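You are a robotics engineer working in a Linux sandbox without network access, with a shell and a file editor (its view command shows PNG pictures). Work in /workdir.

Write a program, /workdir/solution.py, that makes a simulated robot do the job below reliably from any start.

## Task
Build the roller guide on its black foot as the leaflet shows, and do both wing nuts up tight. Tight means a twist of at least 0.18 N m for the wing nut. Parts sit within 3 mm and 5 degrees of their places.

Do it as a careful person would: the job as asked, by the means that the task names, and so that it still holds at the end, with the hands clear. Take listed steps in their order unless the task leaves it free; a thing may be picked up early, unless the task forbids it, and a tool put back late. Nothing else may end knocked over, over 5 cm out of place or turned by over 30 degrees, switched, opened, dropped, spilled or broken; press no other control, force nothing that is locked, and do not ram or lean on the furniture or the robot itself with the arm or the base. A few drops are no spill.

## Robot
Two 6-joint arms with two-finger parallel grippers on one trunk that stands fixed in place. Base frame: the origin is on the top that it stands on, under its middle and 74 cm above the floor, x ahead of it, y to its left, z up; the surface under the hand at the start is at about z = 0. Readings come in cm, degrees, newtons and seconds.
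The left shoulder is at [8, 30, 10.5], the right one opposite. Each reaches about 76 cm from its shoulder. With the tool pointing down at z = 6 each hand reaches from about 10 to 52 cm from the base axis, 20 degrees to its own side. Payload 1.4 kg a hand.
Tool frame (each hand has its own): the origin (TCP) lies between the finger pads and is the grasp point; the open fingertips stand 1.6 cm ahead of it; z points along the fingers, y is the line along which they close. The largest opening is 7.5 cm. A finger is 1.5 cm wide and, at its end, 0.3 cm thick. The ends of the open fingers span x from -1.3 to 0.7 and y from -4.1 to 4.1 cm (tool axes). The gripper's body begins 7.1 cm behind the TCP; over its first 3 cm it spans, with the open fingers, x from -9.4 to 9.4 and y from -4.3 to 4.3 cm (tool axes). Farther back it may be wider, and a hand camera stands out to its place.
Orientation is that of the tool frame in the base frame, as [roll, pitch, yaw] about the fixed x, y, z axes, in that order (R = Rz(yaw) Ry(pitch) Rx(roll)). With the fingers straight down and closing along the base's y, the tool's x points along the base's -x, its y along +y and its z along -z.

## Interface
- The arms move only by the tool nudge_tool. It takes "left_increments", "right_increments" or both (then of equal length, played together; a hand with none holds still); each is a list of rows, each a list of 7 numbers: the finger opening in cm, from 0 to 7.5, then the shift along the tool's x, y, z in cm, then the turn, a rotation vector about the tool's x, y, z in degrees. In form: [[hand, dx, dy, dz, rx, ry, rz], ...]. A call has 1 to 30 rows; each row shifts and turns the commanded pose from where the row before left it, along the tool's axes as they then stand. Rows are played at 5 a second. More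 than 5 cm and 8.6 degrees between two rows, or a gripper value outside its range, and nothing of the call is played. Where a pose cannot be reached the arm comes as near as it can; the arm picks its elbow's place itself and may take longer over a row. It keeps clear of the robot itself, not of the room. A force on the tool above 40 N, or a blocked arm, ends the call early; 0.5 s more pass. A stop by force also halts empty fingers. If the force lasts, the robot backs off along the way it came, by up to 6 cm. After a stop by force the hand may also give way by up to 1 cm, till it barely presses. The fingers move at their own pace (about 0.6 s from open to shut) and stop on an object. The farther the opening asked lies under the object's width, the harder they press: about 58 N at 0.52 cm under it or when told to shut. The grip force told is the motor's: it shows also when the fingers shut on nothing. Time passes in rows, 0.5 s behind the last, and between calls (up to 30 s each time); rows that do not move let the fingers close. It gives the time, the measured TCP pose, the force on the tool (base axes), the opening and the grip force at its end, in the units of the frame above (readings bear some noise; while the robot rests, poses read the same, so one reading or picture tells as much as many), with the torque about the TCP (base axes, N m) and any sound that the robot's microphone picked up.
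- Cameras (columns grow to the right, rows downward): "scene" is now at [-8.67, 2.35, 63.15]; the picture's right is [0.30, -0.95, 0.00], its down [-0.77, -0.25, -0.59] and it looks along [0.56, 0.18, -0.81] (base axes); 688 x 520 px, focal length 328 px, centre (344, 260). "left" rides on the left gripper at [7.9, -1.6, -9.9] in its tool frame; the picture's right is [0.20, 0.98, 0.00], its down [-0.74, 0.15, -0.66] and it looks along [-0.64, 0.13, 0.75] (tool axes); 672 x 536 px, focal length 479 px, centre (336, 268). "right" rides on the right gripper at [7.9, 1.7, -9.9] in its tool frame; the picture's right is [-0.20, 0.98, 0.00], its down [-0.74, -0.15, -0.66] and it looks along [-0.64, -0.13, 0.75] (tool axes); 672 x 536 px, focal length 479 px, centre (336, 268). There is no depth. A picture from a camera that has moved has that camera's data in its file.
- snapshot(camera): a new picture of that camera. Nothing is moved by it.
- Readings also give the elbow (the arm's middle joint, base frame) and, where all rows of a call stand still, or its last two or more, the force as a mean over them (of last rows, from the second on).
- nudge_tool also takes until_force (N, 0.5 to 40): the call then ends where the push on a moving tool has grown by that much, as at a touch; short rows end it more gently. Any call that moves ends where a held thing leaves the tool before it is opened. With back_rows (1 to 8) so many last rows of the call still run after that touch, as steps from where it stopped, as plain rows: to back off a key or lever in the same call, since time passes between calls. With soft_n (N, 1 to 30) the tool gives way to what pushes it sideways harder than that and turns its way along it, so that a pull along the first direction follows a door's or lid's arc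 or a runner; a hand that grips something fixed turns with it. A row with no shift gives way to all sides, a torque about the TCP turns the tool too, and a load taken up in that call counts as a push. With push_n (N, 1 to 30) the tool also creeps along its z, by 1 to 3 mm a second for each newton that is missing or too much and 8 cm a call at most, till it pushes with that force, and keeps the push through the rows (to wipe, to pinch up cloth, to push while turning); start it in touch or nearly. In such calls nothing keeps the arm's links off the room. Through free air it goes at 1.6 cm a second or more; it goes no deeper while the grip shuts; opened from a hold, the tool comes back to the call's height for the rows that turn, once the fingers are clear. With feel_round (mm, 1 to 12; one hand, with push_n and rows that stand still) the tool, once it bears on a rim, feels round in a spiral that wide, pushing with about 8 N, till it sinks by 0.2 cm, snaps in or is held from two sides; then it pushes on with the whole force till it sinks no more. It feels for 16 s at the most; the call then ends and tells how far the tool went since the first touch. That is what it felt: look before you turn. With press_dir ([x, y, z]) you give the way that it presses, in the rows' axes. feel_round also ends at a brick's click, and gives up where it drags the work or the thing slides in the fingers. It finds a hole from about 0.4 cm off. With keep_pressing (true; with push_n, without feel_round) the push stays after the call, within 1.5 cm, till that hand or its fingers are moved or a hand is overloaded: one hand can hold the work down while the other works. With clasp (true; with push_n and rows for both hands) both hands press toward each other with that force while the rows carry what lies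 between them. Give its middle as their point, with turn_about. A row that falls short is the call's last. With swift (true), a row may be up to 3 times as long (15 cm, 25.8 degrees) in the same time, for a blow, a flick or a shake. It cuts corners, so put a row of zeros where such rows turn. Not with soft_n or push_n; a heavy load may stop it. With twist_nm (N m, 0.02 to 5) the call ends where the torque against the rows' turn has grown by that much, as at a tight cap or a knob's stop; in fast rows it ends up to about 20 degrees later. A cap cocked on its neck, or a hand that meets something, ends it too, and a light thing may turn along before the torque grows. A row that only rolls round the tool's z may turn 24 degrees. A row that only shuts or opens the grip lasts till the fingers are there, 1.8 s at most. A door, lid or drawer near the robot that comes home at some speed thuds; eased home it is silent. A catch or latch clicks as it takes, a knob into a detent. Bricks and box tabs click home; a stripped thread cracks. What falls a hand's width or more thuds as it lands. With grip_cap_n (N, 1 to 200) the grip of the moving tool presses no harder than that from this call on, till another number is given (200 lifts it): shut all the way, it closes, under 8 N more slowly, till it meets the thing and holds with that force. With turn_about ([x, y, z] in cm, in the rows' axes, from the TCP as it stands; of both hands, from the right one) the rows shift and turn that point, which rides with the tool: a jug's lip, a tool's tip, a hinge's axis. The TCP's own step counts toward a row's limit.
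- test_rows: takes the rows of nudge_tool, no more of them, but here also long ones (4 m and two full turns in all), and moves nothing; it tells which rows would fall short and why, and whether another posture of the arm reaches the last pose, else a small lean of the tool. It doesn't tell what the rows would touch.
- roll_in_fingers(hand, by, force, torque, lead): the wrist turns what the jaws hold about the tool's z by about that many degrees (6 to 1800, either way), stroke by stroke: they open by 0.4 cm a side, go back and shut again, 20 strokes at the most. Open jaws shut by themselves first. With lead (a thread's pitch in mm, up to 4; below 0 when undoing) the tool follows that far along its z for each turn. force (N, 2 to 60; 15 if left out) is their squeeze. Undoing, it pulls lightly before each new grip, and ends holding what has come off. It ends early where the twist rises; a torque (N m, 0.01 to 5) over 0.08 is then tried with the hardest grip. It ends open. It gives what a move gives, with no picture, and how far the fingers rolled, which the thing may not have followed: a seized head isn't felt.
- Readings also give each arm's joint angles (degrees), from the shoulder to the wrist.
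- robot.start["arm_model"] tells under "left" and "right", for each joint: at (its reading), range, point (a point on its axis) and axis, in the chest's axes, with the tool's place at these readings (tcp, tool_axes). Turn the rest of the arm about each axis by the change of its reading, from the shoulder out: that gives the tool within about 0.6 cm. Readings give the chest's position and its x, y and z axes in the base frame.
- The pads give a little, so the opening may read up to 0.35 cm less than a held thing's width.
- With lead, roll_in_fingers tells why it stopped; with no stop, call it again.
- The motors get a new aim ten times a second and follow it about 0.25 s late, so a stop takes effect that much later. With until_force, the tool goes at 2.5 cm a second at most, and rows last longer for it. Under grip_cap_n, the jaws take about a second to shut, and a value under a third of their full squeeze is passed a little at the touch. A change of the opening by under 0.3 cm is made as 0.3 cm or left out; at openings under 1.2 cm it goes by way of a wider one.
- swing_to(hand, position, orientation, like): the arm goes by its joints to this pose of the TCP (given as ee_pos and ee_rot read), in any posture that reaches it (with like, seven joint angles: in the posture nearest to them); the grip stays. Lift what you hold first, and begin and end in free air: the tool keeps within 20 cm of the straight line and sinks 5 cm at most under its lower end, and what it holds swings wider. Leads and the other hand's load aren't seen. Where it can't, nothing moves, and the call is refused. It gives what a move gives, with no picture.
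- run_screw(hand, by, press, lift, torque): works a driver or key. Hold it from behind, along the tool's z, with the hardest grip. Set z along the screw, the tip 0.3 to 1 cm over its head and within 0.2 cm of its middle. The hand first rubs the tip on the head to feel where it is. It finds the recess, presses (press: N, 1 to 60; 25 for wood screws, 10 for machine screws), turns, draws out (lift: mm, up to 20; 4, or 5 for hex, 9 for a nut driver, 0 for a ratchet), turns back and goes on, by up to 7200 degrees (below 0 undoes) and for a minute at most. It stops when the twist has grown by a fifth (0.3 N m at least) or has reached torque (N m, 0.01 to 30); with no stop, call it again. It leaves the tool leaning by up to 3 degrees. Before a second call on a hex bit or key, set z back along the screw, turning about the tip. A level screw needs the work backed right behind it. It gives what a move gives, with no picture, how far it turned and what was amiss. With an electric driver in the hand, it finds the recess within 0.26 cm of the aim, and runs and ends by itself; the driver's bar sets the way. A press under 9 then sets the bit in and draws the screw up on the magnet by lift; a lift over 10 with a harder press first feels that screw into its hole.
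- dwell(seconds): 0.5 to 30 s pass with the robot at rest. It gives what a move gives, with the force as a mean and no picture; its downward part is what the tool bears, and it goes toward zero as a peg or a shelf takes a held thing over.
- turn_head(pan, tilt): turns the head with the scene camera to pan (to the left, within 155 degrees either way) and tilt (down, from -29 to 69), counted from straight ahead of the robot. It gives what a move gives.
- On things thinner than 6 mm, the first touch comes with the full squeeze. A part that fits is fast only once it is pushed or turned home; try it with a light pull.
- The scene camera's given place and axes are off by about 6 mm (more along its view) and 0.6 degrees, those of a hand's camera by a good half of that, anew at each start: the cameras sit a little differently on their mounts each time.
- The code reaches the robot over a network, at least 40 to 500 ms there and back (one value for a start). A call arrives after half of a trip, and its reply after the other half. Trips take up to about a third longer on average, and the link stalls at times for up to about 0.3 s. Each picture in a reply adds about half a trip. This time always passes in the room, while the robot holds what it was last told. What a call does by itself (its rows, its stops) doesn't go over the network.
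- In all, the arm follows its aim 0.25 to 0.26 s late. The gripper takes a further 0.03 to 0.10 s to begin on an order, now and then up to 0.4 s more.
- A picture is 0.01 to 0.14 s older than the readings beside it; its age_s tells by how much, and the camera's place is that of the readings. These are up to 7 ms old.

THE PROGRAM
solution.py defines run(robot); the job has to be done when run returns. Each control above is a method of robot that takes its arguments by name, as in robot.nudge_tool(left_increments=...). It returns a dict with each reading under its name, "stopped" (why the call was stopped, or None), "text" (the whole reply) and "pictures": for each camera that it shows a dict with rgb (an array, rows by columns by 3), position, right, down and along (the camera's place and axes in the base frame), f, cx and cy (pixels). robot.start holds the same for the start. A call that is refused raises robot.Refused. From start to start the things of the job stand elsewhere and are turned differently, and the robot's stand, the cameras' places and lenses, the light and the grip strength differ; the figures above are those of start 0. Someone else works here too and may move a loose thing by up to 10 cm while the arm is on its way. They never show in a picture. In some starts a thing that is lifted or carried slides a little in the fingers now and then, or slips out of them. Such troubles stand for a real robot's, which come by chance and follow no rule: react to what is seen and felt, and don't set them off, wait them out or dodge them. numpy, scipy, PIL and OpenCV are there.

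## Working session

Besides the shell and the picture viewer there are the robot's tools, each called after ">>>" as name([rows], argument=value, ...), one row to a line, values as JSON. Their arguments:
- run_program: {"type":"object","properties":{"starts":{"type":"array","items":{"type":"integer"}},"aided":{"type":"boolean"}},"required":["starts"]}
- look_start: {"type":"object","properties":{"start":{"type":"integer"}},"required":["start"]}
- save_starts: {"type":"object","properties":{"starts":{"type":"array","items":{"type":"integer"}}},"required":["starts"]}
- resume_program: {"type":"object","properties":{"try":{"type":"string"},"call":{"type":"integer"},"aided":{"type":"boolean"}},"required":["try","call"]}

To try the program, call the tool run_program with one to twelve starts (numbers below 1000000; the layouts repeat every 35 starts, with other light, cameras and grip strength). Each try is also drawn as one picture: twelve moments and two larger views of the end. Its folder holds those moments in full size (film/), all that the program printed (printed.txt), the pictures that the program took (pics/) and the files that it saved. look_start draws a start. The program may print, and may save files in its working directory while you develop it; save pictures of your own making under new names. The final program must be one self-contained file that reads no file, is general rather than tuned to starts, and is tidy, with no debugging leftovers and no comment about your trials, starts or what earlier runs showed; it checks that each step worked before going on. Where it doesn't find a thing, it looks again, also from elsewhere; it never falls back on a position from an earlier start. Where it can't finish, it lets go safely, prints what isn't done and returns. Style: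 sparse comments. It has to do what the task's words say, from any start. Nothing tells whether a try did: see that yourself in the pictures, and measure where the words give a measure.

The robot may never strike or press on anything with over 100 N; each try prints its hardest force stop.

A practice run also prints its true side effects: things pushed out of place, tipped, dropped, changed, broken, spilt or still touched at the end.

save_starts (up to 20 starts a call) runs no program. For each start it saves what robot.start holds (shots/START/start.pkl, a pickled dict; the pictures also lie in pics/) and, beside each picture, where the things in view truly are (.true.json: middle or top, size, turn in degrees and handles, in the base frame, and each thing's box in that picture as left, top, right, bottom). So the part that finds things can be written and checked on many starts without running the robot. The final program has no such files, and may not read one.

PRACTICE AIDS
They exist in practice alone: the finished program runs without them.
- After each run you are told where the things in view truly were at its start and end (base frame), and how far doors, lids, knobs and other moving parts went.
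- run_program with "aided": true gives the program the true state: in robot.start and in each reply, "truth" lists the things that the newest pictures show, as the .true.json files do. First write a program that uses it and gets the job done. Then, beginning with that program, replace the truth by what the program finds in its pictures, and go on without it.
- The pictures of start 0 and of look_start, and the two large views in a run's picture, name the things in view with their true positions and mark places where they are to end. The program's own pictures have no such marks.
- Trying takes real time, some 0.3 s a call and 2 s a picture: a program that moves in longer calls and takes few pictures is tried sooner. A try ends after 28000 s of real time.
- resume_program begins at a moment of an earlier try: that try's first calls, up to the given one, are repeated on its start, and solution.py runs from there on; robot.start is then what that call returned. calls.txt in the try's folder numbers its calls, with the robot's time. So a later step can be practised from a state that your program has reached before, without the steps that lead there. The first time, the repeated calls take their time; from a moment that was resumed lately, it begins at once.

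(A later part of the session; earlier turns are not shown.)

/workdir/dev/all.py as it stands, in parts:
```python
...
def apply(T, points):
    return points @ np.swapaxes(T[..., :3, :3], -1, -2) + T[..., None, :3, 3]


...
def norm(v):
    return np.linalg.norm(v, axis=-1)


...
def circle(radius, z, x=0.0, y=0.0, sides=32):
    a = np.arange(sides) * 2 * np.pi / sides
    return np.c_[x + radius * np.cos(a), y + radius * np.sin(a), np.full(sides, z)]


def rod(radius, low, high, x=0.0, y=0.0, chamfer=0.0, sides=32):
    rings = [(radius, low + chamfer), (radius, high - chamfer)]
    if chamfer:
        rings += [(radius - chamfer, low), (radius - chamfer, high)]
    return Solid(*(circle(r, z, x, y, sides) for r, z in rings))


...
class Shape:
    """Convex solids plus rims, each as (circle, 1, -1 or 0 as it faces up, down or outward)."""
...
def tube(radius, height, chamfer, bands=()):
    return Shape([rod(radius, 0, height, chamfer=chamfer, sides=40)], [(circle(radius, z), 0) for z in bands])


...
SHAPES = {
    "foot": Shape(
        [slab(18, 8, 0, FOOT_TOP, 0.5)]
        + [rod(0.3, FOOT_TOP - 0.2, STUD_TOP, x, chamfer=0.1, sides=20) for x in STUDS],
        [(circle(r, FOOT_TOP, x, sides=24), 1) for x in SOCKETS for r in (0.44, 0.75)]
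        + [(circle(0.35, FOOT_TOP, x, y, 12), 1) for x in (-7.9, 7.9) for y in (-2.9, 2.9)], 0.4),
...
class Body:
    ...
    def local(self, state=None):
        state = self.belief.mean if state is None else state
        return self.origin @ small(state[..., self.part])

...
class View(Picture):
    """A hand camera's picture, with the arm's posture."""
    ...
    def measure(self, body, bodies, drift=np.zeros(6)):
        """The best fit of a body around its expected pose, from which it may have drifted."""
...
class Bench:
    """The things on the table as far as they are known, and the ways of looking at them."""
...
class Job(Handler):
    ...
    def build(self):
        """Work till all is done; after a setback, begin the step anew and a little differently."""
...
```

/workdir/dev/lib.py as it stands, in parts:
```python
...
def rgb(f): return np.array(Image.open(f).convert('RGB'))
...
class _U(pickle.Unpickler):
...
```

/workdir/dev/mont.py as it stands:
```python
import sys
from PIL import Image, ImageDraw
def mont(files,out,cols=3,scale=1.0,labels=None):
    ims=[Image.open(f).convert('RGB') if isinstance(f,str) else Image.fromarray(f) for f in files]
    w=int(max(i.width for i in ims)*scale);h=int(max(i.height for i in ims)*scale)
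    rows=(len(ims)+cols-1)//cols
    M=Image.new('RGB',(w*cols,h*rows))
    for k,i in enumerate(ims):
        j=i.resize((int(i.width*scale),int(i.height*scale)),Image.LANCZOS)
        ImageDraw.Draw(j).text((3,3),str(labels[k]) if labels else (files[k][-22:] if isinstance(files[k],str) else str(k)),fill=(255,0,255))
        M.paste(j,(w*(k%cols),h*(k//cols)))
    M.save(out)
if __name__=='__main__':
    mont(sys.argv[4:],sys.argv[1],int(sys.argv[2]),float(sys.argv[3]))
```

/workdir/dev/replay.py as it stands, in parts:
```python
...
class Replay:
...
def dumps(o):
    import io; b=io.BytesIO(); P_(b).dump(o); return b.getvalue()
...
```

```bash
cd /workdir/dev; cat t82.py; echo ------; cat replay.py; echo ------; cat t48.py; echo; grep -n -B3 -A40 "plan axle" ../runs/036_start23/say.txt | cut -c1-140 | head -130
```

```text
"""t82.py run n...: held part (or kind) outline before/after the look at those calls"""
from replay import *
import replay
run=sys.argv[1]; kind=sys.argv[2]; ns=list(map(int,sys.argv[3:]))
R=Replay(run,max(ns)+1); replay.PROXY=R; replay.say=lambda *a:None
import lib; lib.Outline=Outline
_track=Bench.track; fs=[]
def track(self,v,b,*d,**k):
    if R.n in ns and b.kind==kind:
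        pickle.dump(dumps((self,b,v)),open(f'/tmp/v{R.n}.pkl','wb'))
        f0=v.measure(b,self.bodies); sc=v.screens(b,self.bodies)
        f=_track(self,v,b,*d,**k)
        px=Outline(v,b.shape,f0.pose,[]).pixels; c=(px.min(0)+px.max(0))/2; r=(px.max(0)-px.min(0)).max()/2+15; box=np.r_[c-r,c+r]
        im=np.hstack([draw(v,it,450,box,.7) for it in([(b.shape,frame((0,0,-50)),[])],[(b.shape,f0.pose,sc)],[(b.shape,f.pose,sc)])])
        print(R.n,'%.2f/%d'%(f0.score,f0.length),'%.2f/%d'%(f.score,f.length)); fs.append(im); return f
    return _track(self,v,b,*d,**k)
Bench.track=track
j=Job(R)
try: j.build()
except (End,Setback) as e: pass
w=min(i.shape[1] for i in fs); Image.fromarray(np.vstack([i[:,:w] for i in fs])).save('/tmp/m.png')
------
"""Replays a run's logged replies through the code that made it."""
import glob,sys,pickle,os
src=os.environ.get('SRC','/workdir/dev/src')
from lib import *
exec(compile(''.join(open(f).read() for f in sorted(glob.glob(src+'/*.py'))),src+'/all','exec'))
exec(open('/workdir/dev/debug.py').read())
for _k, _v in list(globals().items()):
    if isinstance(_v, type): setattr(sys.modules['job'], _k, _v)
class End(Exception):pass
class Replay:
    class Refused(Exception):pass
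    def __init__(s,run,stop=10**9):
        s.L,P=loadrun(run); s.start=s.L[0]; s.n=0; s.files={p['n']:p['file'] for p in P}; s.truth=s.start.get('truth'); s.stop=stop; s.time=0
    def __getattr__(s,name):
        if name.startswith('__'): raise AttributeError
        def call(**kw):
            if s.n+1>=min(len(s.L),s.stop+1): raise End
            s.n+=1; d=s.L[s.n]
            if d['call']!=name: print('DIVERGED',s.n,name,d['call']); raise End
            if 'refused' in d: raise s.Refused(d['refused'])
            if d.get('truth'): s.truth=d['truth']
            return dict(d,pictures={c:dict(p,rgb=rgb(s.files[s.n])) for c,p in d['pictures'].items()})
        return call
class P_(pickle.Pickler):
    def persistent_id(s,o): return 'robot' if isinstance(o,Replay) else None
def dumps(o):
    import io; b=io.BytesIO(); P_(b).dump(o); return b.getvalue()
def loads(b):
    import io,lib; return lib._U(io.BytesIO(b)).load()
------
"""t48.py run n...: expected outlines over the pictures taken at those calls"""
from replay import *
import replay
run=sys.argv[1]; ns=list(map(int,sys.argv[2:]))
R=Replay(run,max(ns)+1); replay.PROXY=R; replay.say=lambda *a:None
import lib; lib.Outline=Outline
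_look=Bench.look; fs=[]
def look(self,arm):
    v=_look(self,arm)
    if R.n in ns:
        st=self.belief.mean; items=[(b.shape,v.relative(b)(st),v.screens(b,self.bodies)) for b in self.bodies]
        items=[i for i in items if Outline(v,*i).length>10]
        im=draw(v,items,1.3,(0,0,*v.size)); f=f'/tmp/v{R.n}.png'; Image.fromarray(im).save(f); fs.append(f)
        print(R.n,(arm.q/DEG).round(),arm.pose()[:3,3].round(1)); pickle.dump(dumps((self,arm,v)),open(f'/tmp/v{R.n}.pkl','wb'))
    return v
Bench.look=look
j=Job(R)
try: j.build()
except (End,Setback) as e: pass
mont('/tmp/m.png',2,1,fs) if 0 else os.system('python mont.py /tmp/m.png 2 1 '+' '.join(fs))

1- 12   27 survey lea(57,16)1.0 sta(43,38)0.6 boa(30,44)0.6 foo(30,20)0.9 tra(34,-5)1.0 spa(34,-8)0.0 spa(34,-3)0.0 rai(42,-1)0.9 spa(30,5)0
2: 12   27 plan axle [42.889 33.497  3.1  ] left cost 2.4 tilt 5 goal [33.891 19.504  0.45 ]
3- 14   43    see foot 0.94/1661/1.1 [-5.9  3.5  0.  -0.  -0.   1.3] 
4- 16   47    see foot 0.91/1721/1.1 [-0.1  0.3 -0.   0.  -0.  -0.4] 
5- 18   50    see foot 0.90/1814/2.8 [ 0.9 -0.4 -0.   0.  -0.   1.2] 
6- 20   52    see foot 0.87/1907/2.1 [-0.  -0.6  0.  -0.  -0.  -0.2] 
7- 22   58    see foot 0.92/1775/1.7 [-0.  -0.1  0.  -0.  -0.   0.2] 
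8- 24   61    see foot 0.90/1968/2.0 [ 0.1  0.  -0.  -0.   0.  -0. ] 
9- 26   64    see foot 0.87/2081/1.9 [ 0.3 -0.1  0.   0.   0.   0.1] 
10- 28   70    see stand 0.88/784/2.7 [ 2.9 -7.1 -0.  -0.1 -0.1  0.2] 
11- 28   70    see leaflet 0.96/457/3.1 [  7.6 -20.2  -0.   -0.1   0.1   4.6] 
12- 28   70    see foot 0.00/0/0.0 [0. 0. 0. 0. 0. 0.] 
13- 28   70    see board 0.86/606/1.6 [-6.9  5.5 -0.  -0.  -0.  -3.4] 
14- 28   70    see axle 0.80/42/0.2 [ 0.1  0.1  0.   0.2 -0.1  0. ] 
15- 28   70    see axle 0.88/36/0.2 [ 0.   0.   0.   0.2 -0.1  0. ] 
16- 28   70    see bush 0.00/0/0.0 [0. 0. 0. 0. 0. 0.] 
17- 28   70    see axle 0.85/133/0.2 [-0.  -0.2  0.   0.1 -0.1  0. ] 
18- 28   70 replan left cost 1.0 tilt 10 goal [33.612 19.553  0.445]
19- 30   74    see stand 0.73/950/4.7 [-0.5 -0.4 -0.  -0.1  0.  -0.2] 
20- 30   74    see foot 0.00/0/0.0 [0. 0. 0. 0. 0. 0.] 
21- 30   74    see board 0.83/113/2.7 [ 0.   0.8 -0.  -0.   0.  -0.4] 
22- 30   74    see bush 0.95/147/0.3 [ 2.4 -0.3  0.   0.   0.   0. ] 
23- 30   74    see axle 0.84/147/0.7 [-1.6  0.5 -0.  -0.  -0.1 -0. ] DRIFT 0.25
24- 30   74 replan left cost 1.0 tilt 10 goal [33.418 19.598  0.444]
25- 32   78    see axle 0.79/207/3.4 [-0.1  0.1  0.2 -0.   0.   0.1] 
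26- 32   78 at grasp [ 1.261 -0.397 -0.067]
27- 33   80 shut 0.67 [-1.92 -0.22  0.64]
28- 35   82    see axle 0.78/153/1.0 [ 0.1 -0.4  0.2 -0.1  0.3  0. ] 
29- 35   82 in hand [ 0.895 -1.828  1.528 -0.372  0.118  0.009]
30- 37   86    see axle 0.92/154/1.1 [ 0.1  0.  -0.1  0.2 -0.1  0. ] 
31- 37   86    see foot 0.95/840/1.4 [ 0.1 -0.   0.  -0.  -0.   0.1] 
32- 37   86    miss [ 2.4  0.1 74.  -0.7  0.4]
33- 40   90    see axle 0.68/153/0.7 [ 0.  -0.  -0.  -0.  -0.1 -0. ] 
34- 40   90    see foot 0.92/1125/2.8 [-0.2 -0.3  0.   0.   0.   0.2] 
35- 40   90    miss [-2.4  2.  27.4  2.2 -1. ]
36- 40   90    aim [0.294 0.998]
37- 41   93    aim [ 0.128 -0.08 ]
38- 42   96 sunk [0. 0.] [-0.4 -0.   7.8 -0.9  0.6] [-1.41  0.59 -0.43]
39- 44   98    see foot 0.92/1206/2.2 [-0.2  0.1  0.   0.   0.   0.1] 
40- 44   98    miss [-0.1 -0.2  3.8 -0.2  0.2]
41- 47  102    see foot 0.94/1136/1.5 [ 0.  -0.   0.  -0.   0.  -0.1] 
42- 47  102    see axle 0.90/173/0.2 [ 0.   0.1  0.  -0.1 -0.1 -0. ] 
43- 47  102 TRUE axle [-3.5   0.08  3.1 ] tilt 0 yaw -117.0 foot [31.7, 19.2] 3.00
44: 47  102 plan axle [43.883 38.298  3.101] left cost 0.2 tilt 5 goal [29.879 19.516  0.455]
45- 49  106    see stand 0.97/655/2.4 [ 0.1  0.4 -0.  -0.   0.   0.2] 
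46- 49  106    see board 0.87/345/1.4 [-0.  -0.5 -0.  -0.  -0.   0.2] 
47- 49  106    see bush 0.98/149/0.9 [ 6.4  6.8  0.  -0.  -0.   0. ] 
48- 49  106    see axle 0.88/130/1.0 [-0.2 -0.   0.   0.1 -0.1  0. ] 
49- 49  106 replan left cost 0.2 tilt 5 goal [29.867 19.385  0.454]
50- 51  109    see axle 0.82/192/2.4 [-0.2 -0.  -0.  -0.1  0.2 -0. ] 
51- 51  109 at grasp [ 0.955  1.898 -0.541]
52- 52  111 shut 0.66 [-1.3  -0.62  0.79]
53- 54  113    see axle 0.83/150/0.5 [-0.1  0.1  0.1 -0.2 -0.2  0. ] 
54- 54  113 in hand [ 0.652 -0.616 -0.259 -0.177 -0.208  0.01 ]
55- 56  118    see axle 0.84/149/0.9 [-0.1  0.   0.   0.   0.3 -0. ] 
56- 56  118    see foot 0.92/1541/1.1 [-0.1  0.  -0.   0.   0.  -0.1] 
57- 56  118    miss [ 1.5  0.1 74.6 -0.6  0.1]
58- 59  123    see axle 0.77/151/1.8 [ 2.5 -2.4 -5.1 -2.5 -2.5  0. ] DRIFT 0.10
59- 59  123    see foot 0.88/2032/3.0 [-0.3 -0.1  0.  -0.   0.   0.2] 
60- 59  123    miss [-3.3  5.1 23.1  4.2 -4.2]
61- 59  123    aim [-1.61   4.017]
62- 60  126    aim [-0.554  0.018]
63- 61  128 sunk [0. 0.] [ 1.6 -0.3  9.6  1.4 -2. ] [-1.84  0.59  2.52]
64- 63  130    see foot 0.85/2069/2.3 [ 0.1  0.2 -0.   0.   0.  -0.2] 
65- 63  130    miss [ 1.7 -0.4  9.5 -0.1 -0.3]
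66- 65  132    see axle 0.74/153/1.0 [-0.1  0.1  0.2 -0.  -0.  -0. ] 
67- 65  132    see foot 0.91/1938/2.1 [ 0.3 -0.2 -0.  -0.   0.  -0.1] 
68- 65  132    miss [-1.  -0.1 28.9  0.1 -0.1]
69- 67  135    see axle 0.88/152/0.9 [ 2.3 -1.1 -4.4  1.9  0.5  0.4] DRIFT 0.25
70- 67  135    see foot 0.89/1965/3.2 [-0.3 -0.3  0.   0.  -0.   0.2] 
71- 67  135    miss [-3.3  3.5 22.4  2.2  0.7]
72- 67  135    aim [-0.685  0.789]
73- 68  138    aim [-0.369 -0.126]
74- 69  141 sunk [0.2 0. ] [ 1.   1.2  7.7 -0.6  2.5] [-0.32  0.18  0.97]
75- 71  143    see foot 0.85/2070/1.9 [-0.1  0.1  0.  -0.   0.   0. ] 
76- 71  143    miss [ 1.5  1.9  5.4 -0.3  0.1]
77- 74  146    see foot 0.92/1776/1.4 [ 0.2  0.   0.  -0.   0.   0. ] 
78- 74  146    see axle 0.77/143/3.4 [-0.5 -1.6  0.1  1.9  1.  -0. ] 
79- 74  146 TRUE axle [ 0.58 -0.33  4.3 ] tilt 0 yaw 167.0 foot [31.7, 19.2] 3.00
80: 74  146 plan axle [44.165 42.763  3.114] left cost 0.4 tilt 10 goal [26.295 19.271  0.465]
81- 76  152    see stand 0.93/500/1.7 [ 1.9  2.8 -0.  -0.1  0.  -0.3] DRIFT 0.25
82- 76  152    see board 0.99/33/1.3 [ 0.1 -0.  -0.  -0.  -0.   0. ] 
83- 76  152    see axle 0.85/147/0.4 [-0.  -0.   0.   0.1  0.  -0. ] 
84- 76  152 replan left cost 0.4 tilt 10 goal [26.287 19.27   0.466]
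85- 78  155    see axle 0.96/207/4.2 [-0.1  0.1 -0.  -0.   0.1 -0. ] 
86- 78  155 at grasp [ 1.144  1.42  -0.043]
87- 79  156 shut 0.66 [-0.89 -0.34  0.83]
88- 81  159    see axle 0.90/162/0.7 [-0.4  0.7  0.2  0.4  0.4  0. ] 
89- 81  159 in hand [-0.028  0.022  0.773  0.392  0.389  0.005]
90- 83  163    see axle 0.96/160/0.7 [-0.  -0.   0.  -0.1 -0.1 -0. ] 
91- 83  163    see foot 0.87/996/2.5 [ 0.3  0.4  0.  -0.   0.  -0.1] 
92- 83  163    miss [ 0.1  0.2 74.2 -0.1 -0.1]
93- 86  168    see axle 0.76/120/0.4 [ 0.   0.  -0.   0.1 -0.   0. ] 
94- 86  168    see foot 0.86/1118/2.8 [-0.2  0.   0.  -0.   0.   0.1] 
95- 86  168    miss [-2.1  1.5 28.2  2.7 -1.4]
96- 86  168    aim [ 1.572 -0.515]
97- 87  170    aim [0.45  0.028]
98- 88  173 sunk [0. 0.] [ 0.1 -0.3  7.5 -1.   0.8] [-1.51  0.14  0.17]
99- 90  175    see foot 0.83/1240/1.1 [ 0.1  0.1 -0.   0.  -0.   0.1] 
100- 90  175    miss [-0.4 -0.1  3.4 -0.1  0.2]
101- 93  179    see foot 0.89/1087/0.7 [ 0. -0. -0.  0.  0. -0.] 
102- 93  179    see axle 0.93/149/0.3 [ 0.   0.1 -0.  -0.3 -0.2  0. ] 
103- 93  179 TRUE axle [3.71 0.01 3.1 ] tilt 0 yaw -132.0 foot [31.7, 19.2] 3.00
104- 93  179 plan washer [28.451 39.012  1.843] left cost 1.9 tilt 0 goal [33.468 19.493  4.396]
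105- 95  184    see board 0.85/1320/3.3 [ 0.4  0.1 -0.  -0.   0.   0. ] 
106- 95  184    see stand 0.76/551/2.4 [ 0.8 -0.  -0.   0.  -0.1  0.2] 
107- 95  184    see bush 0.00/0/0.0 [0. 0. 0. 0. 0. 0.] 
108- 95  184    see washer 0.91/181/0.7 [-0.5  0.5  0.  -0.  -0.   0. ] 
109- 95  184    see washer 0.73/167/0.8 [-0.7  0.1  0.1  0.   0.   0. ] 
110- 95  184    see washer 0.94/201/0.5 [ 0.3  0.3 -0.  -0.  -0.   0. ] 
111- 95  184 replan left cost 1.9 tilt 0 goal [33.448 19.541  4.397]
112- 97  190    see washer 0.91/241/0.7 [ 0.8  0.9 -0.  -0.1 -0.1 -0.4] DRIFT 1.20
113- 97  190 at grasp [1.595 1.281 0.22 ]
114- 98  191 shut 2.21 [-0.24  0.11  1.4 ]
115-100  194    see washer 0.96/185/1.0 [ 0.4 -1.6  1.5  1.1  5.9  2.4] DRIFT 0.25
116-100  194 in hand [-0.208  0.551  2.814  1.249  5.982  2.456]
117-102  198    see washer 0.95/180/0.7 [ 0.1 -0.5  0.7 -0.9 -0.3 -0.6] 
118-102  198    see foot 0.90/945/3.9 [ 0.4  0.9  0.  -0.  -0.  -0.1] 
119-102  198    see axle 0.87/111/0.4 [ 0.1 -0.  -0.  -0.   0.1  0. ] 
120-102  198    miss [-1.3  0.5 77.  -0.8 -0.2]
```

```bash
cd /workdir/dev; cat > t84.py <<'E'
"""t84.py run kinds last: dump the track calls of some kinds for offline shape tests"""
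from replay import *
import replay
run=sys.argv[1]; kinds=sys.argv[2].split(','); last=int(sys.argv[3])
R=Replay(run,last); replay.PROXY=R; replay.say=lambda *a:None
_track=Bench.track; out=[]
def track(self,v,b,*d,**k):
    if b.kind in kinds and (b.holder in self.arms or b.holder is self.foot):
        out.append(dict(n=R.n,blob=dumps((self,b,v.arm)),drifts=d,kw=k,file=R.files[R.n],data=R.L[R.n]['pictures'],held=b.holder in self.arms,truth=R.truth))
    return _track(self,v,b,*d,**k)
Bench.track=track
j=Job(R)
try: j.build()
except (End,Setback) as e: pass
os.makedirs('/tmp/tr',exist_ok=True); pickle.dump(out,open('/tmp/tr/%s_%s.pkl'%(run.split('/')[-1],kinds[0]),'wb')); print(run,len(out))
E
export OMP_NUM_THREADS=1; df -h /tmp | tail -1
(ls -d ../runs/036_start* | xargs -P2 -I{} sh -c 'SRC=/workdir/dev/src_v8 python t84.py {} axle 105') 2>&1 | tail -14
```

```text
/dev/vda        252G  8.2G   73G  11% /
../runs/036_start12 11
../runs/036_start1 14
../runs/036_start18 12
../runs/036_start16 15
../runs/036_start20 14
../runs/036_start19 12
../runs/036_start23 16
../runs/036_start22 15
../runs/036_start29 14
../runs/036_start24 13
../runs/036_start7 13
../runs/036_start8 14
```

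```bash
cd /workdir/dev; export OMP_NUM_THREADS=1; (ls -d ../runs/035_start* | xargs -P2 -I{} sh -c 'SRC=/workdir/dev/src_v7 python t84.py {} axle 105') 2>&1 | tail -14
cat > t85.py <<'E'
"""compare axle shapes on the dumped tracks"""
from lib import *
import io,lib
def load(e):
    j,b,arm=lib._U(io.BytesIO(e['blob'])).load()
    for a in j.arms:
        a.twin=None
    v=View({'pictures':{arm.name:dict(e['data'][arm.name],rgb=rgb(e['file']))}},arm)
    return j,b,v
V={'old':tube(0.4,5.4,0.1),
   'rims':Shape([rod(.4,0,5.4,chamfer=.1,sides=40)],[(circle(.3,5.4),1),(circle(.3,0),-1),(circle(.4,.1),0),(circle(.4,5.3),0)]),
   'top':Shape([rod(.4,0,5.4,chamfer=.1,sides=40)],[(circle(.3,5.4),1),(circle(.3,0),-1)]),
   'band':tube(.4,5.4,.1,(.1,5.3))}
if __name__=='__main__':
  lib.note=lambda *a:None
  res={k:[] for k in V}
  for f in sorted(glob.glob('/tmp/tr/*_axle.pkl'))[int(sys.argv[1])::2]:
    for e in pickle.load(open(f,'rb')):
        if not e['held']: continue
        line=[]
        for k,sh in V.items():
            SHAPES['axle']=sh; j,b,v=load(e); before=b.local()
            f0=v.measure(b,j.bodies); fs=[v.measure(b,j.bodies,d) for d in e['drifts']]
            res[k].append((f,e['n'],f0.score,f0.length,*[x for g in fs for x in (g.score,norm(apply(g.pose,np.zeros((1,3)))-apply(f0.pose,np.zeros((1,3))))[0])]))
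  pickle.dump(res,open('/tmp/t85_%s.pkl'%sys.argv[1],'wb'))
E
python t85.py 0 & python t85.py 1; wait
python - <<'E'
import pickle,numpy as np
R=[pickle.load(open('/tmp/t85_%d.pkl'%k,'rb')) for k in (0,1)]
for k in R[0]:
    r=R[0][k]+R[1][k]; a=np.array([x[2:] for x in r])
    d1=(a[:,2]>a[:,0]+.07); d2=(a[:,0]<.78)&(a[:,4]>a[:,0]+.14)
    print(k,len(a),'score %.3f'%a[:,0].mean(),'p10 %.2f'%np.percentile(a[:,0],10),'drift1',d1.sum(),'big',(d1&(a[:,3]>.2)).sum(),'drift2',d2.sum(),'big',(d2&(a[:,5]>.2)).sum())
    for x,p,q in zip(r,d1,d2):
        if (p and x[5]>.2) or (q and x[7]>.2): print('   ',x[0][8:-9],x[1],np.round(x[2:],2))
E
```

```text
../runs/035_start13 17
../runs/035_start11 18
../runs/035_start28 15
../runs/035_start27 16
../runs/035_start29 17
../runs/035_start31 17
../runs/035_start47 17
../runs/035_start50 18
../runs/035_start52 15
../runs/035_start56 17
../runs/035_start6 17
../runs/035_start68 15
old 261 score 0.862 p10 0.73 drift1 13 big 6 drift2 5 big 4
    035_start68 35 [7.5000e-01 3.4606e+02 8.8000e-01 5.0000e-01 8.0000e-01 2.3000e-01]
    035_start68 51 [  0.66 228.43   0.8    0.37   0.81   0.57]
    035_start68 67 [  0.78 301.48   0.98   0.57   0.98   0.57]
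    035_start68 91 [  0.78 325.09   0.95   0.42   0.95   0.42]
    035_start56 49 [6.0000e-01 1.1105e+02 6.1000e-01 8.0000e-02 7.9000e-01 1.1000e+00]
    035_start56 61 [  0.62 143.2    0.78   0.42   0.71   0.47]
    036_start23 59 [  0.67 151.29   0.77   0.63   0.81   0.55]
    036_start23 67 [7.2000e-01 1.5113e+02 7.7000e-01 1.0000e-01 8.8000e-01 4.4000e-01]
rims 261 score 0.862 p10 0.73 drift1 13 big 6 drift2 5 big 4
    035_start68 35 [7.5000e-01 3.4606e+02 8.8000e-01 5.0000e-01 8.0000e-01 2.3000e-01]
    035_start68 51 [  0.66 228.43   0.8    0.37   0.81   0.57]
    035_start68 67 [  0.78 301.48   0.98   0.57   0.98   0.57]
    035_start68 91 [  0.78 325.09   0.95   0.42   0.95   0.42]
    035_start56 49 [6.0000e-01 1.1105e+02 6.1000e-01 8.0000e-02 7.9000e-01 1.1000e+00]
    035_start56 61 [  0.62 143.2    0.78   0.42   0.71   0.47]
    036_start23 59 [  0.67 151.29   0.77   0.63   0.81   0.55]
    036_start23 67 [7.2000e-01 1.5113e+02 7.7000e-01 1.0000e-01 8.8000e-01 4.4000e-01]
top 261 score 0.862 p10 0.73 drift1 13 big 6 drift2 5 big 4
    035_start68 35 [7.5000e-01 3.4606e+02 8.8000e-01 5.0000e-01 8.0000e-01 2.3000e-01]
    035_start68 51 [  0.66 228.43   0.8    0.37   0.81   0.57]
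    035_start68 67 [  0.78 301.48   0.98   0.57   0.98   0.57]
    035_start68 91 [  0.78 325.09   0.95   0.42   0.95   0.42]
    035_start56 49 [6.0000e-01 1.1105e+02 6.1000e-01 8.0000e-02 7.9000e-01 1.1000e+00]
    035_start56 61 [  0.62 143.2    0.78   0.42   0.71   0.47]
    036_start23 59 [  0.67 151.29   0.77   0.63   0.81   0.55]
    036_start23 67 [7.2000e-01 1.5113e+02 7.7000e-01 1.0000e-01 8.8000e-01 4.4000e-01]
band 261 score 0.862 p10 0.73 drift1 13 big 6 drift2 5 big 4
    035_start68 35 [7.5000e-01 3.4606e+02 8.8000e-01 5.0000e-01 8.0000e-01 2.3000e-01]
    035_start68 51 [  0.66 228.43   0.8    0.37   0.81   0.57]
    035_start68 67 [  0.78 301.48   0.98   0.57   0.98   0.57]
    035_start68 91 [  0.78 325.09   0.95   0.42   0.95   0.42]
    035_start56 49 [6.0000e-01 1.1105e+02 6.1000e-01 8.0000e-02 7.9000e-01 1.1000e+00]
    035_start56 61 [  0.62 143.2    0.78   0.42   0.71   0.47]
    036_start23 59 [  0.67 151.29   0.77   0.63   0.81   0.55]
    036_start23 67 [7.2000e-01 1.5113e+02 7.7000e-01 1.0000e-01 8.8000e-01 4.4000e-01]
```

```bash
cd /workdir/dev; export OMP_NUM_THREADS=1; sed -i 's/^from lib import \*/from replay import */' t85.py
cat > t86.py <<'E'
import pickle,numpy as np
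np.set_printoptions(suppress=True,linewidth=200)
R=[pickle.load(open('/tmp/t85_%d.pkl'%k,'rb')) for k in (0,1)]
for k in R[0]:
    r=R[0][k]+R[1][k]; a=np.array([x[2:] for x in r])
    d1=(a[:,2]>a[:,0]+.07); d2=(a[:,0]<.78)&(a[:,4]>a[:,0]+.14)
    print(k,len(a),'score %.3f'%a[:,0].mean(),'p10 %.2f'%np.percentile(a[:,0],10),'drift1',d1.sum(),'big',(d1&(a[:,3]>.2)).sum(),'drift2',d2.sum(),'big',(d2&(a[:,5]>.2)).sum())
    for x,p,q in zip(r,d1,d2):
        if (p and x[5]>.2) or (q and x[7]>.2): print('   ',x[0][8:-9],x[1],np.round(x[2:],2))
E
python t85.py 0 & python t85.py 1; wait; python t86.py
```

```text
old 261 score 0.862 p10 0.73 drift1 13 big 6 drift2 5 big 4
    035_start68 35 [  0.75 346.06   0.88   0.5    0.8    0.23]
    035_start68 51 [  0.66 228.43   0.8    0.37   0.81   0.57]
    035_start68 67 [  0.78 301.48   0.98   0.57   0.98   0.57]
    035_start68 91 [  0.78 325.09   0.95   0.42   0.95   0.42]
    035_start56 49 [  0.6  111.05   0.61   0.08   0.79   1.1 ]
    035_start56 61 [  0.62 143.2    0.78   0.42   0.71   0.47]
    036_start23 59 [  0.67 151.29   0.77   0.63   0.81   0.55]
    036_start23 67 [  0.72 151.13   0.77   0.1    0.88   0.44]
rims 261 score 0.808 p10 0.69 drift1 15 big 13 drift2 7 big 7
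    035_start68 35 [  0.71 399.16   0.73   0.02   0.88   0.81]
    035_start68 37 [  0.79 392.62   0.87   0.34   0.85   0.39]
    035_start68 40 [  0.76 383.21   0.89   0.38   0.9    0.39]
    035_start68 51 [  0.64 252.14   0.82   0.56   0.75   0.38]
    035_start68 67 [  0.68 349.83   0.93   0.59   0.93   0.58]
    035_start68 91 [  0.78 337.96   0.94   0.84   0.94   0.84]
    035_start68 93 [  0.8  353.26   0.89   0.29   0.87   0.33]
    035_start68 96 [  0.73 189.81   0.89   0.21   0.92   0.23]
    035_start28 48 [  0.7  171.39   0.82   0.37   0.86   0.54]
    035_start56 54 [  0.73 258.79   0.86   0.34   0.86   0.5 ]
    035_start56 57 [  0.61 266.66   0.74   0.31   0.64   0.06]
    035_start56 61 [  0.52 184.31   0.76   0.21   0.73   0.71]
    036_start23 65 [  0.59 249.36   0.71   0.61   0.65   0.27]
    036_start23 67 [  0.64 248.72   0.72   0.45   0.7    0.28]
top 261 score 0.834 p10 0.73 drift1 30 big 15 drift2 9 big 7
    035_start11 42 [  0.74 122.59   0.83   0.26   0.77   0.44]
    035_start11 60 [  0.73 129.32   0.83   0.22   0.88   0.38]
    035_start27 93 [  0.83 110.09   0.95   0.21   0.96   0.23]
    035_start68 35 [  0.75 346.06   0.88   0.5    0.78   0.23]
    035_start68 51 [  0.66 228.43   0.81   0.42   0.81   0.58]
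    035_start68 67 [  0.78 301.48   0.98   0.57   0.98   0.57]
    035_start68 91 [  0.78 325.09   0.95   0.42   0.95   0.42]
    036_start22 55 [  0.69 208.57   0.77   0.06   0.85   0.36]
    036_start7 38 [  0.76 181.13   0.88   0.51   0.83   0.37]
    035_start50 63 [  0.82 136.47   0.89   0.22   0.84   0.26]
    035_start56 54 [  0.75 216.61   0.84   0.31   0.86   0.43]
    035_start56 57 [  0.6  216.39   0.71   0.29   0.59   0.14]
    035_start56 61 [  0.57 168.08   0.79   0.2    0.78   0.71]
    036_start19 42 [  0.59 187.44   0.68   0.25   0.81   0.8 ]
    036_start23 59 [  0.67 207.91   0.75   0.28   0.84   0.68]
    036_start23 65 [  0.65 204.75   0.73   0.46   0.66   0.11]
    036_start23 67 [  0.68 198.32   0.75   0.37   0.85   0.05]
band 261 score 0.830 p10 0.69 drift1 18 big 12 drift2 8 big 7
    035_start68 35 [  0.71 399.16   0.73   0.02   0.88   0.81]
    035_start68 37 [  0.79 392.62   0.87   0.34   0.87   0.16]
    035_start68 40 [  0.76 383.21   0.89   0.38   0.9    0.39]
    035_start68 67 [  0.68 349.83   0.93   0.59   0.93   0.58]
    035_start68 91 [  0.78 337.96   0.94   0.84   0.94   0.84]
    035_start68 93 [  0.8  353.26   0.89   0.29   0.87   0.33]
    035_start68 96 [  0.73 189.81   0.89   0.21   0.92   0.23]
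    035_start28 48 [  0.7  171.39   0.82   0.37   0.86   0.54]
    035_start56 54 [  0.75 235.6    0.87   0.32   0.78   0.06]
    035_start56 57 [  0.64 237.43   0.74   0.29   0.71   0.03]
    035_start56 61 [  0.56 159.44   0.77   0.22   0.66   0.47]
    036_start23 65 [  0.64 200.85   0.73   0.61   0.75   0.54]
    036_start23 67 [  0.65 200.1    0.74   0.44   0.81   0.5 ]
```

```bash
cd /workdir; cat runs/03[3-6]_start*/say.txt | grep SETBACK | sed 's/.*SETBACK //' | sort | uniq -c | sort -rn; grep -c . runs/036_start*/say.txt; grep "not at its seat" runs/03[3-6]_start*/say.txt; sed -n 1,60p runs/036_start18/say.txt | cut -c1-150 | head -5; grep -n -A45 "plan.*right" runs/036_start18/say.txt | cut -c1-150 | head -90
```

```text
     15 the left arm was stopped: left hand out of reach, approached as far as the arm can
     14 no nut where one was expected
      9 no nut was seen
      6 no spacer where one was expected
      6 no roller was seen
      6 no axle where one was expected
      5 no bush was seen
      4 the washer is not at its seat
      4 no room to set the axle down
      3 the rail did not go on
      3 the axle did not go on
      2 the spacer is not at its seat
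      2 the right arm was stopped: stopped in row 6 (right hand): the held thing left the tool; the commanded pose is now the measured one
      2 the fingers did not close on the nut
      2 the bush could not be approached
      2 the axle has turned in the fingers
      2 no washer where one was expected
      2 no washer was seen
      2 no axle was seen
      1 the roller is not between the fingers
      1 the right arm was stopped: right hand out of reach, approached as far as the arm can
      1 the rail is not between the fingers
      1 the rail is not at its seat
      1 the nut is not on its stud
      1 the nut is not between the fingers
      1 the foot is not where it was
      1 the fingers did not close on the spacer
      1 the axle is not at its seat
      1 no way to take the nut
      1 no roller where one was expected
      1 no rail where one was expected
      1 no bush where one was expected
runs/036_start1/say.txt:312
runs/036_start12/say.txt:221
runs/036_start16/say.txt:668
runs/036_start18/say.txt:647
runs/036_start19/say.txt:737
runs/036_start20/say.txt:665
runs/036_start22/say.txt:699
runs/036_start23/say.txt:545
runs/036_start24/say.txt:920
runs/036_start29/say.txt:782
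runs/036_start7/say.txt:783
runs/036_start8/say.txt:678
runs/035_start50/say.txt:377  654 SETBACK the rail is not at its seat
runs/035_start56/say.txt: 70  142 SETBACK the axle is not at its seat
runs/036_start18/say.txt:358  634 SETBACK the spacer is not at its seat
runs/036_start18/say.txt:425  756 SETBACK the spacer is not at its seat
runs/036_start23/say.txt:137  263 SETBACK the washer is not at its seat
runs/036_start23/say.txt:162  314 SETBACK the washer is not at its seat
runs/036_start23/say.txt:191  381 SETBACK the washer is not at its seat
runs/036_start23/say.txt:217  432 SETBACK the washer is not at its seat
 12   26 survey lea(64,19)1.0 sta(47,44)0.6 boa(31,40)0.6 foo(24,11)0.9 tra(36,-7)1.0 spa(36,-9)0.0 spa(36,-4)0.0 rai(41,21)0.9 bus(32,25)0.9 rol(43,-
 12   26 plan axle [46.601 43.573  3.1  ] left cost 2.4 tilt 10 goal [25.026  7.935  0.45 ]
 14   42    see foot 0.92/1752/0.8 [ 1.8 -2.4  0.   0.   0.  -2. ] 
 16   45    see foot 0.86/1809/1.5 [-0.  -0.1  0.   0.   0.  -1.4] 
 18   48    see foot 0.91/1790/2.9 [-0.5  0.4 -0.   0.   0.   1.4] 
404:313  547 plan spacer [ 42.24  -28.019   1.6  ] right cost 2.2 tilt 20 goal [23.442 17.808  5.017]
405-318  567    see foot 0.58/1067/3.2 [ 0.4  1.5 -0.  -0.  -0.  -0.1] 
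406-320  570    see foot 0.38/1010/1.5 [0. 0. 0. 0. 0. 0.] 
407-322  573    see foot 0.38/979/1.4 [0. 0. 0. 0. 0. 0.] 
408-324  576    see foot 0.65/1238/2.8 [ 5.8  0.5  0.  -0.   0.   0.1] DRIFT 1.20
409-326  580    see foot 0.80/839/5.6 [-0.8  6.9 -0.1  0.1 -0.1  2.5] DRIFT 1.20
410-328  584    see foot 0.66/1400/3.2 [-10.3  -8.5   0.2   0.2  -0.1  -0.8] DRIFT 1.20
411-330  587    see foot 0.51/1545/3.6 [ 1.1  0.4  0.1  0.  -0.  -0.4] 
412-332  592    see spacer 0.89/226/2.5 [-18.1   0.9   0.    0.   -0.    0. ] 
413:332  592 replan right cost 0.7 tilt 20 goal [23.471 17.399  5.055]
414-334  595    see spacer 0.94/296/2.4 [ 0.8  1.2  0.   0.1  0.  -0. ] DRIFT 0.25
415-334  595 at grasp [ 2.587 -2.008  0.996]
416-336  598    see spacer 0.93/297/1.6 [ 0.5 -0.2  0.   0.   0.   0. ] 
417-336  598 at grasp [-0.788  0.665  0.21 ]
418-337  599 shut 1.16 [-0.35 -0.12  1.08]
419-339  601    see spacer 0.99/143/0.6 [-0.  -0.1  0.3 -0.3  0.3  0. ] 
420-339  601 in hand [-0.819 -0.316  0.198 -0.238  0.248  0.   ]
421-341  607    see spacer 0.94/143/0.7 [-0.1 -0.   0.1 -0.1  0.2 -0. ] 
422-341  607    see foot 0.77/748/6.5 [ 10.5 -10.1   0.2   0.1  -0.1  -0.7] DRIFT 0.25
423-341  607    miss [-10.   14.3  83.2   0.3  -0.2]
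424-343  609    see spacer 0.93/143/0.5 [-0.  -0.   0.  -0.1  0.1 -0. ] 
425-343  609    see foot 0.80/703/2.3 [ 0.3 -0.1  0.  -0.   0.   0.1] 
426-343  609    miss [-0.4  0.9 76.4 -1.1  0.5]
427-343  609    aim [0.923 1.12 ]
428-344  612    aim [-0.308 -1.363]
429-345  613    aim [1.292 1.114]
430-346  615    aim [-0.046  0.335]
431-347  618 sunk [0. 0.] [-0.9  0.8 61.2  0.1 -0.3] [-0.2   0.05  1.26]
432-349  620    see spacer 0.80/143/0.5 [ 0.   0.  -0.  -0.   0.1 -0. ] 
433-349  620    see foot 0.62/633/3.7 [ 2.1  3.6 -0.   0.2 -0.1  0.1] DRIFT 0.25
434-349  620    miss [-2.8 -2.5 41.1  0.8 -0.3]
435-352  623    see foot 0.82/509/2.5 [-3.5 -4.9  0.2  0.  -0.   0.2] DRIFT 0.25
436-352  623    see spacer 0.83/206/3.1 [-0.4  2.3  9.7  0.9  0.3  0. ] DRIFT 0.05
437-352  623 TRUE spacer [ 7.13 -0.45  3.2 ] tilt 0 yaw -129.0 foot [24.5, 12.1] 100.00
438-354  626    see foot 0.62/653/3.0 [ 2.4  7.3 -0.2  0.1  0.   0.2] DRIFT 0.25
439-354  626    see spacer 0.81/125/3.8 [ 0.2 -1.9 -0.4  1.5 -1.   0. ] DRIFT 0.05
440-354  626 TRUE spacer [ 7.13 -0.45  3.2 ] tilt 0 yaw -129.0 foot [24.5, 12.1] 100.00
441-356  630    see foot 0.69/569/3.4 [-0.4  0.1  0.1 -0.   0.1 -0.1] 
442-356  630    see spacer 0.86/120/0.8 [-0.  -0.4 -4.  -2.1  0.1  0. ] DRIFT 0.05
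443-356  630 TRUE spacer [ 7.13 -0.45  3.2 ] tilt 0 yaw -129.0 foot [24.5, 12.1] 100.00
444-358  634    see foot 0.52/582/4.4 [ 7.5  7.7 -0.3  0.  -0.1  0.3] DRIFT 0.25
445-358  634    see spacer 0.74/84/1.3 [ 8.5 -4.6 -0.  -0.  -1.2  0. ] DRIFT 0.80
446-358  634 TRUE spacer [ 7.13 -0.45  3.2 ] tilt 0 yaw -129.0 foot [24.5, 12.1] 100.00
447-358  634 SETBACK the spacer is not at its seat
448:358  634 plan spacer [35.801 -4.269  2.4  ] right cost 1.4 tilt 20 goal [22.777 19.176  5.098]
449-360  638    see tray 0.84/514/5.9 [ 0.8  2.5  0.   0.1 -0.   0.5] 
450-360  638    see foot 0.94/347/4.3 [-11.6   1.3   0.1   0.   -0.1  -0.6] DRIFT 0.25
451-360  638    see nut 0.80/258/0.5 [ 2.4  3.4  0.   0.  -0.   1.3] 
452-360  638    see spacer 0.28/136/0.4 [0. 0. 0. 0. 0. 0.] 
453-360  638    see spacer 0.14/237/0.9 [0. 0. 0. 0. 0. 0.] 
454-360  638 SETBACK no spacer where one was expected
455:360  638 plan spacer [35.524 -9.202  2.403] right cost 1.4 tilt 20 goal [23.098 17.989  5.117]
456-362  642    see tray 0.64/904/4.2 [-1.8  3.4  0.1  0.2 -0.2  0.4] DRIFT 0.25
457-362  642    see spacer 0.17/237/1.9 [0. 0. 0. 0. 0. 0.] 
458-362  642 SETBACK no spacer where one was expected
459:362  642 plan spacer [23.843 18.364  3.821] right cost 3.2 tilt 20 goal [23.084 17.951  5.116]
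460-364  650    see foot 0.64/548/4.2 [ 7.7 -6.4 -0.   0.1 -0.1 -0.3] DRIFT 0.25
461-364  650    see spacer 0.78/131/2.6 [-3.7  5.   0.3  0.4  0.8  0. ] DRIFT 0.25
462:364  650 replan right cost 2.3 tilt 20 goal [23.605 18.804  5.131]
463-368  658    see spacer 0.64/94/1.4 [ 3.  -1.2  0.1  0.2 -0.2  0.1] DRIFT 0.25
464-368  658 at grasp [ 0.062  3.049 -1.959]
465-372  664    see spacer 0.80/105/1.1 [ 2.1  1.3 -0.   0.2 -0.1  0.1] DRIFT 0.25
466-372  664 at grasp [ 3.005  0.835 -0.237]
467-373  666 shut 1.16 [-2.27 -5.57 -0.04]
468-375  668    see spacer 0.72/101/2.9 [-2.8 -3.6  0.3 -7.5  6.8 -0.1] DRIFT 0.10
469-375  668 in hand [-0.725 -1.537  1.216 -7.29   6.589 -0.108]
470-377  670    see spacer 0.81/136/0.5 [ 0.  -0.   0.2  1.  -1.2  0. ] 
471-377  670    see foot 0.79/605/3.1 [-4.  -5.3  0.3 -0.1  0.  -0.1] DRIFT 0.25
472-377  670    miss [ 3.7  8.3 78.7 -0.5  0. ]
473-379  673    see spacer 0.81/139/0.5 [ 0.  -0.   0.1  0.9 -1.   0. ] 
474-379  673    see foot 0.80/559/3.3 [-0.4  1.2  0.   0.   0.   0. ] 
475-379  673    miss [ 1.2 -0.  78.6 -2.4  1.4]
476-379  673    aim [ 0.295 -0.565]
477-380  675    aim [0.474 3.557]
478-381  677    aim [0.147 1.285]
479-382  679    aim [-0.612  0.838]
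480-383  681    aim [-0.027  0.587]
481-384  684 sunk [0. 0.] [-0.3 -0.1 71.5 -1.5  0.7] [-1.05 -2.88  4.41]
482-385  687    stirred 1.30 [-0.5  0.2 71.6 -1.4  0.7]
483-386  690    stirred 1.80 [-0.7  0.6 71.4 -1.3  0.6]
484-387  693    stirred 2.20 [-1.1 -0.1 71.5 -1.3  0.6]
485-388  696    stirred 2.50 [ 4.  -1.5 71.  -2.1  1. ]
486-389  699    stirred 2.80 [-16.8   4.4  56.1   2.8  -0.9]
487-391  701    see spacer 0.96/130/1.3 [-3.4 -2.3  3.1  3.2 -1.   1.3] DRIFT 0.25
488-391  701    see foot 0.63/547/2.5 [ 3.6  0.8  0.   0.1 -0.1 -1. ] DRIFT 0.25
489-391  701    miss [-24.6   5.8  54.   -3.2   0.3]
490-393  704    see spacer 0.96/163/0.7 [-0.2 -0.3 -0.5  1.2 -2.  -1.6] DRIFT 0.10
491-393  704    see foot 0.80/612/4.9 [-1.3 -0.4  0.1  0.  -0.  -0. ] 
492-393  704    miss [ 2.6  3.  81.2 -2.2  1.7]
493-395  706    see spacer 0.97/163/0.3 [-0.1 -0.1  0.1  0.3 -0.5 -0.3] 
```

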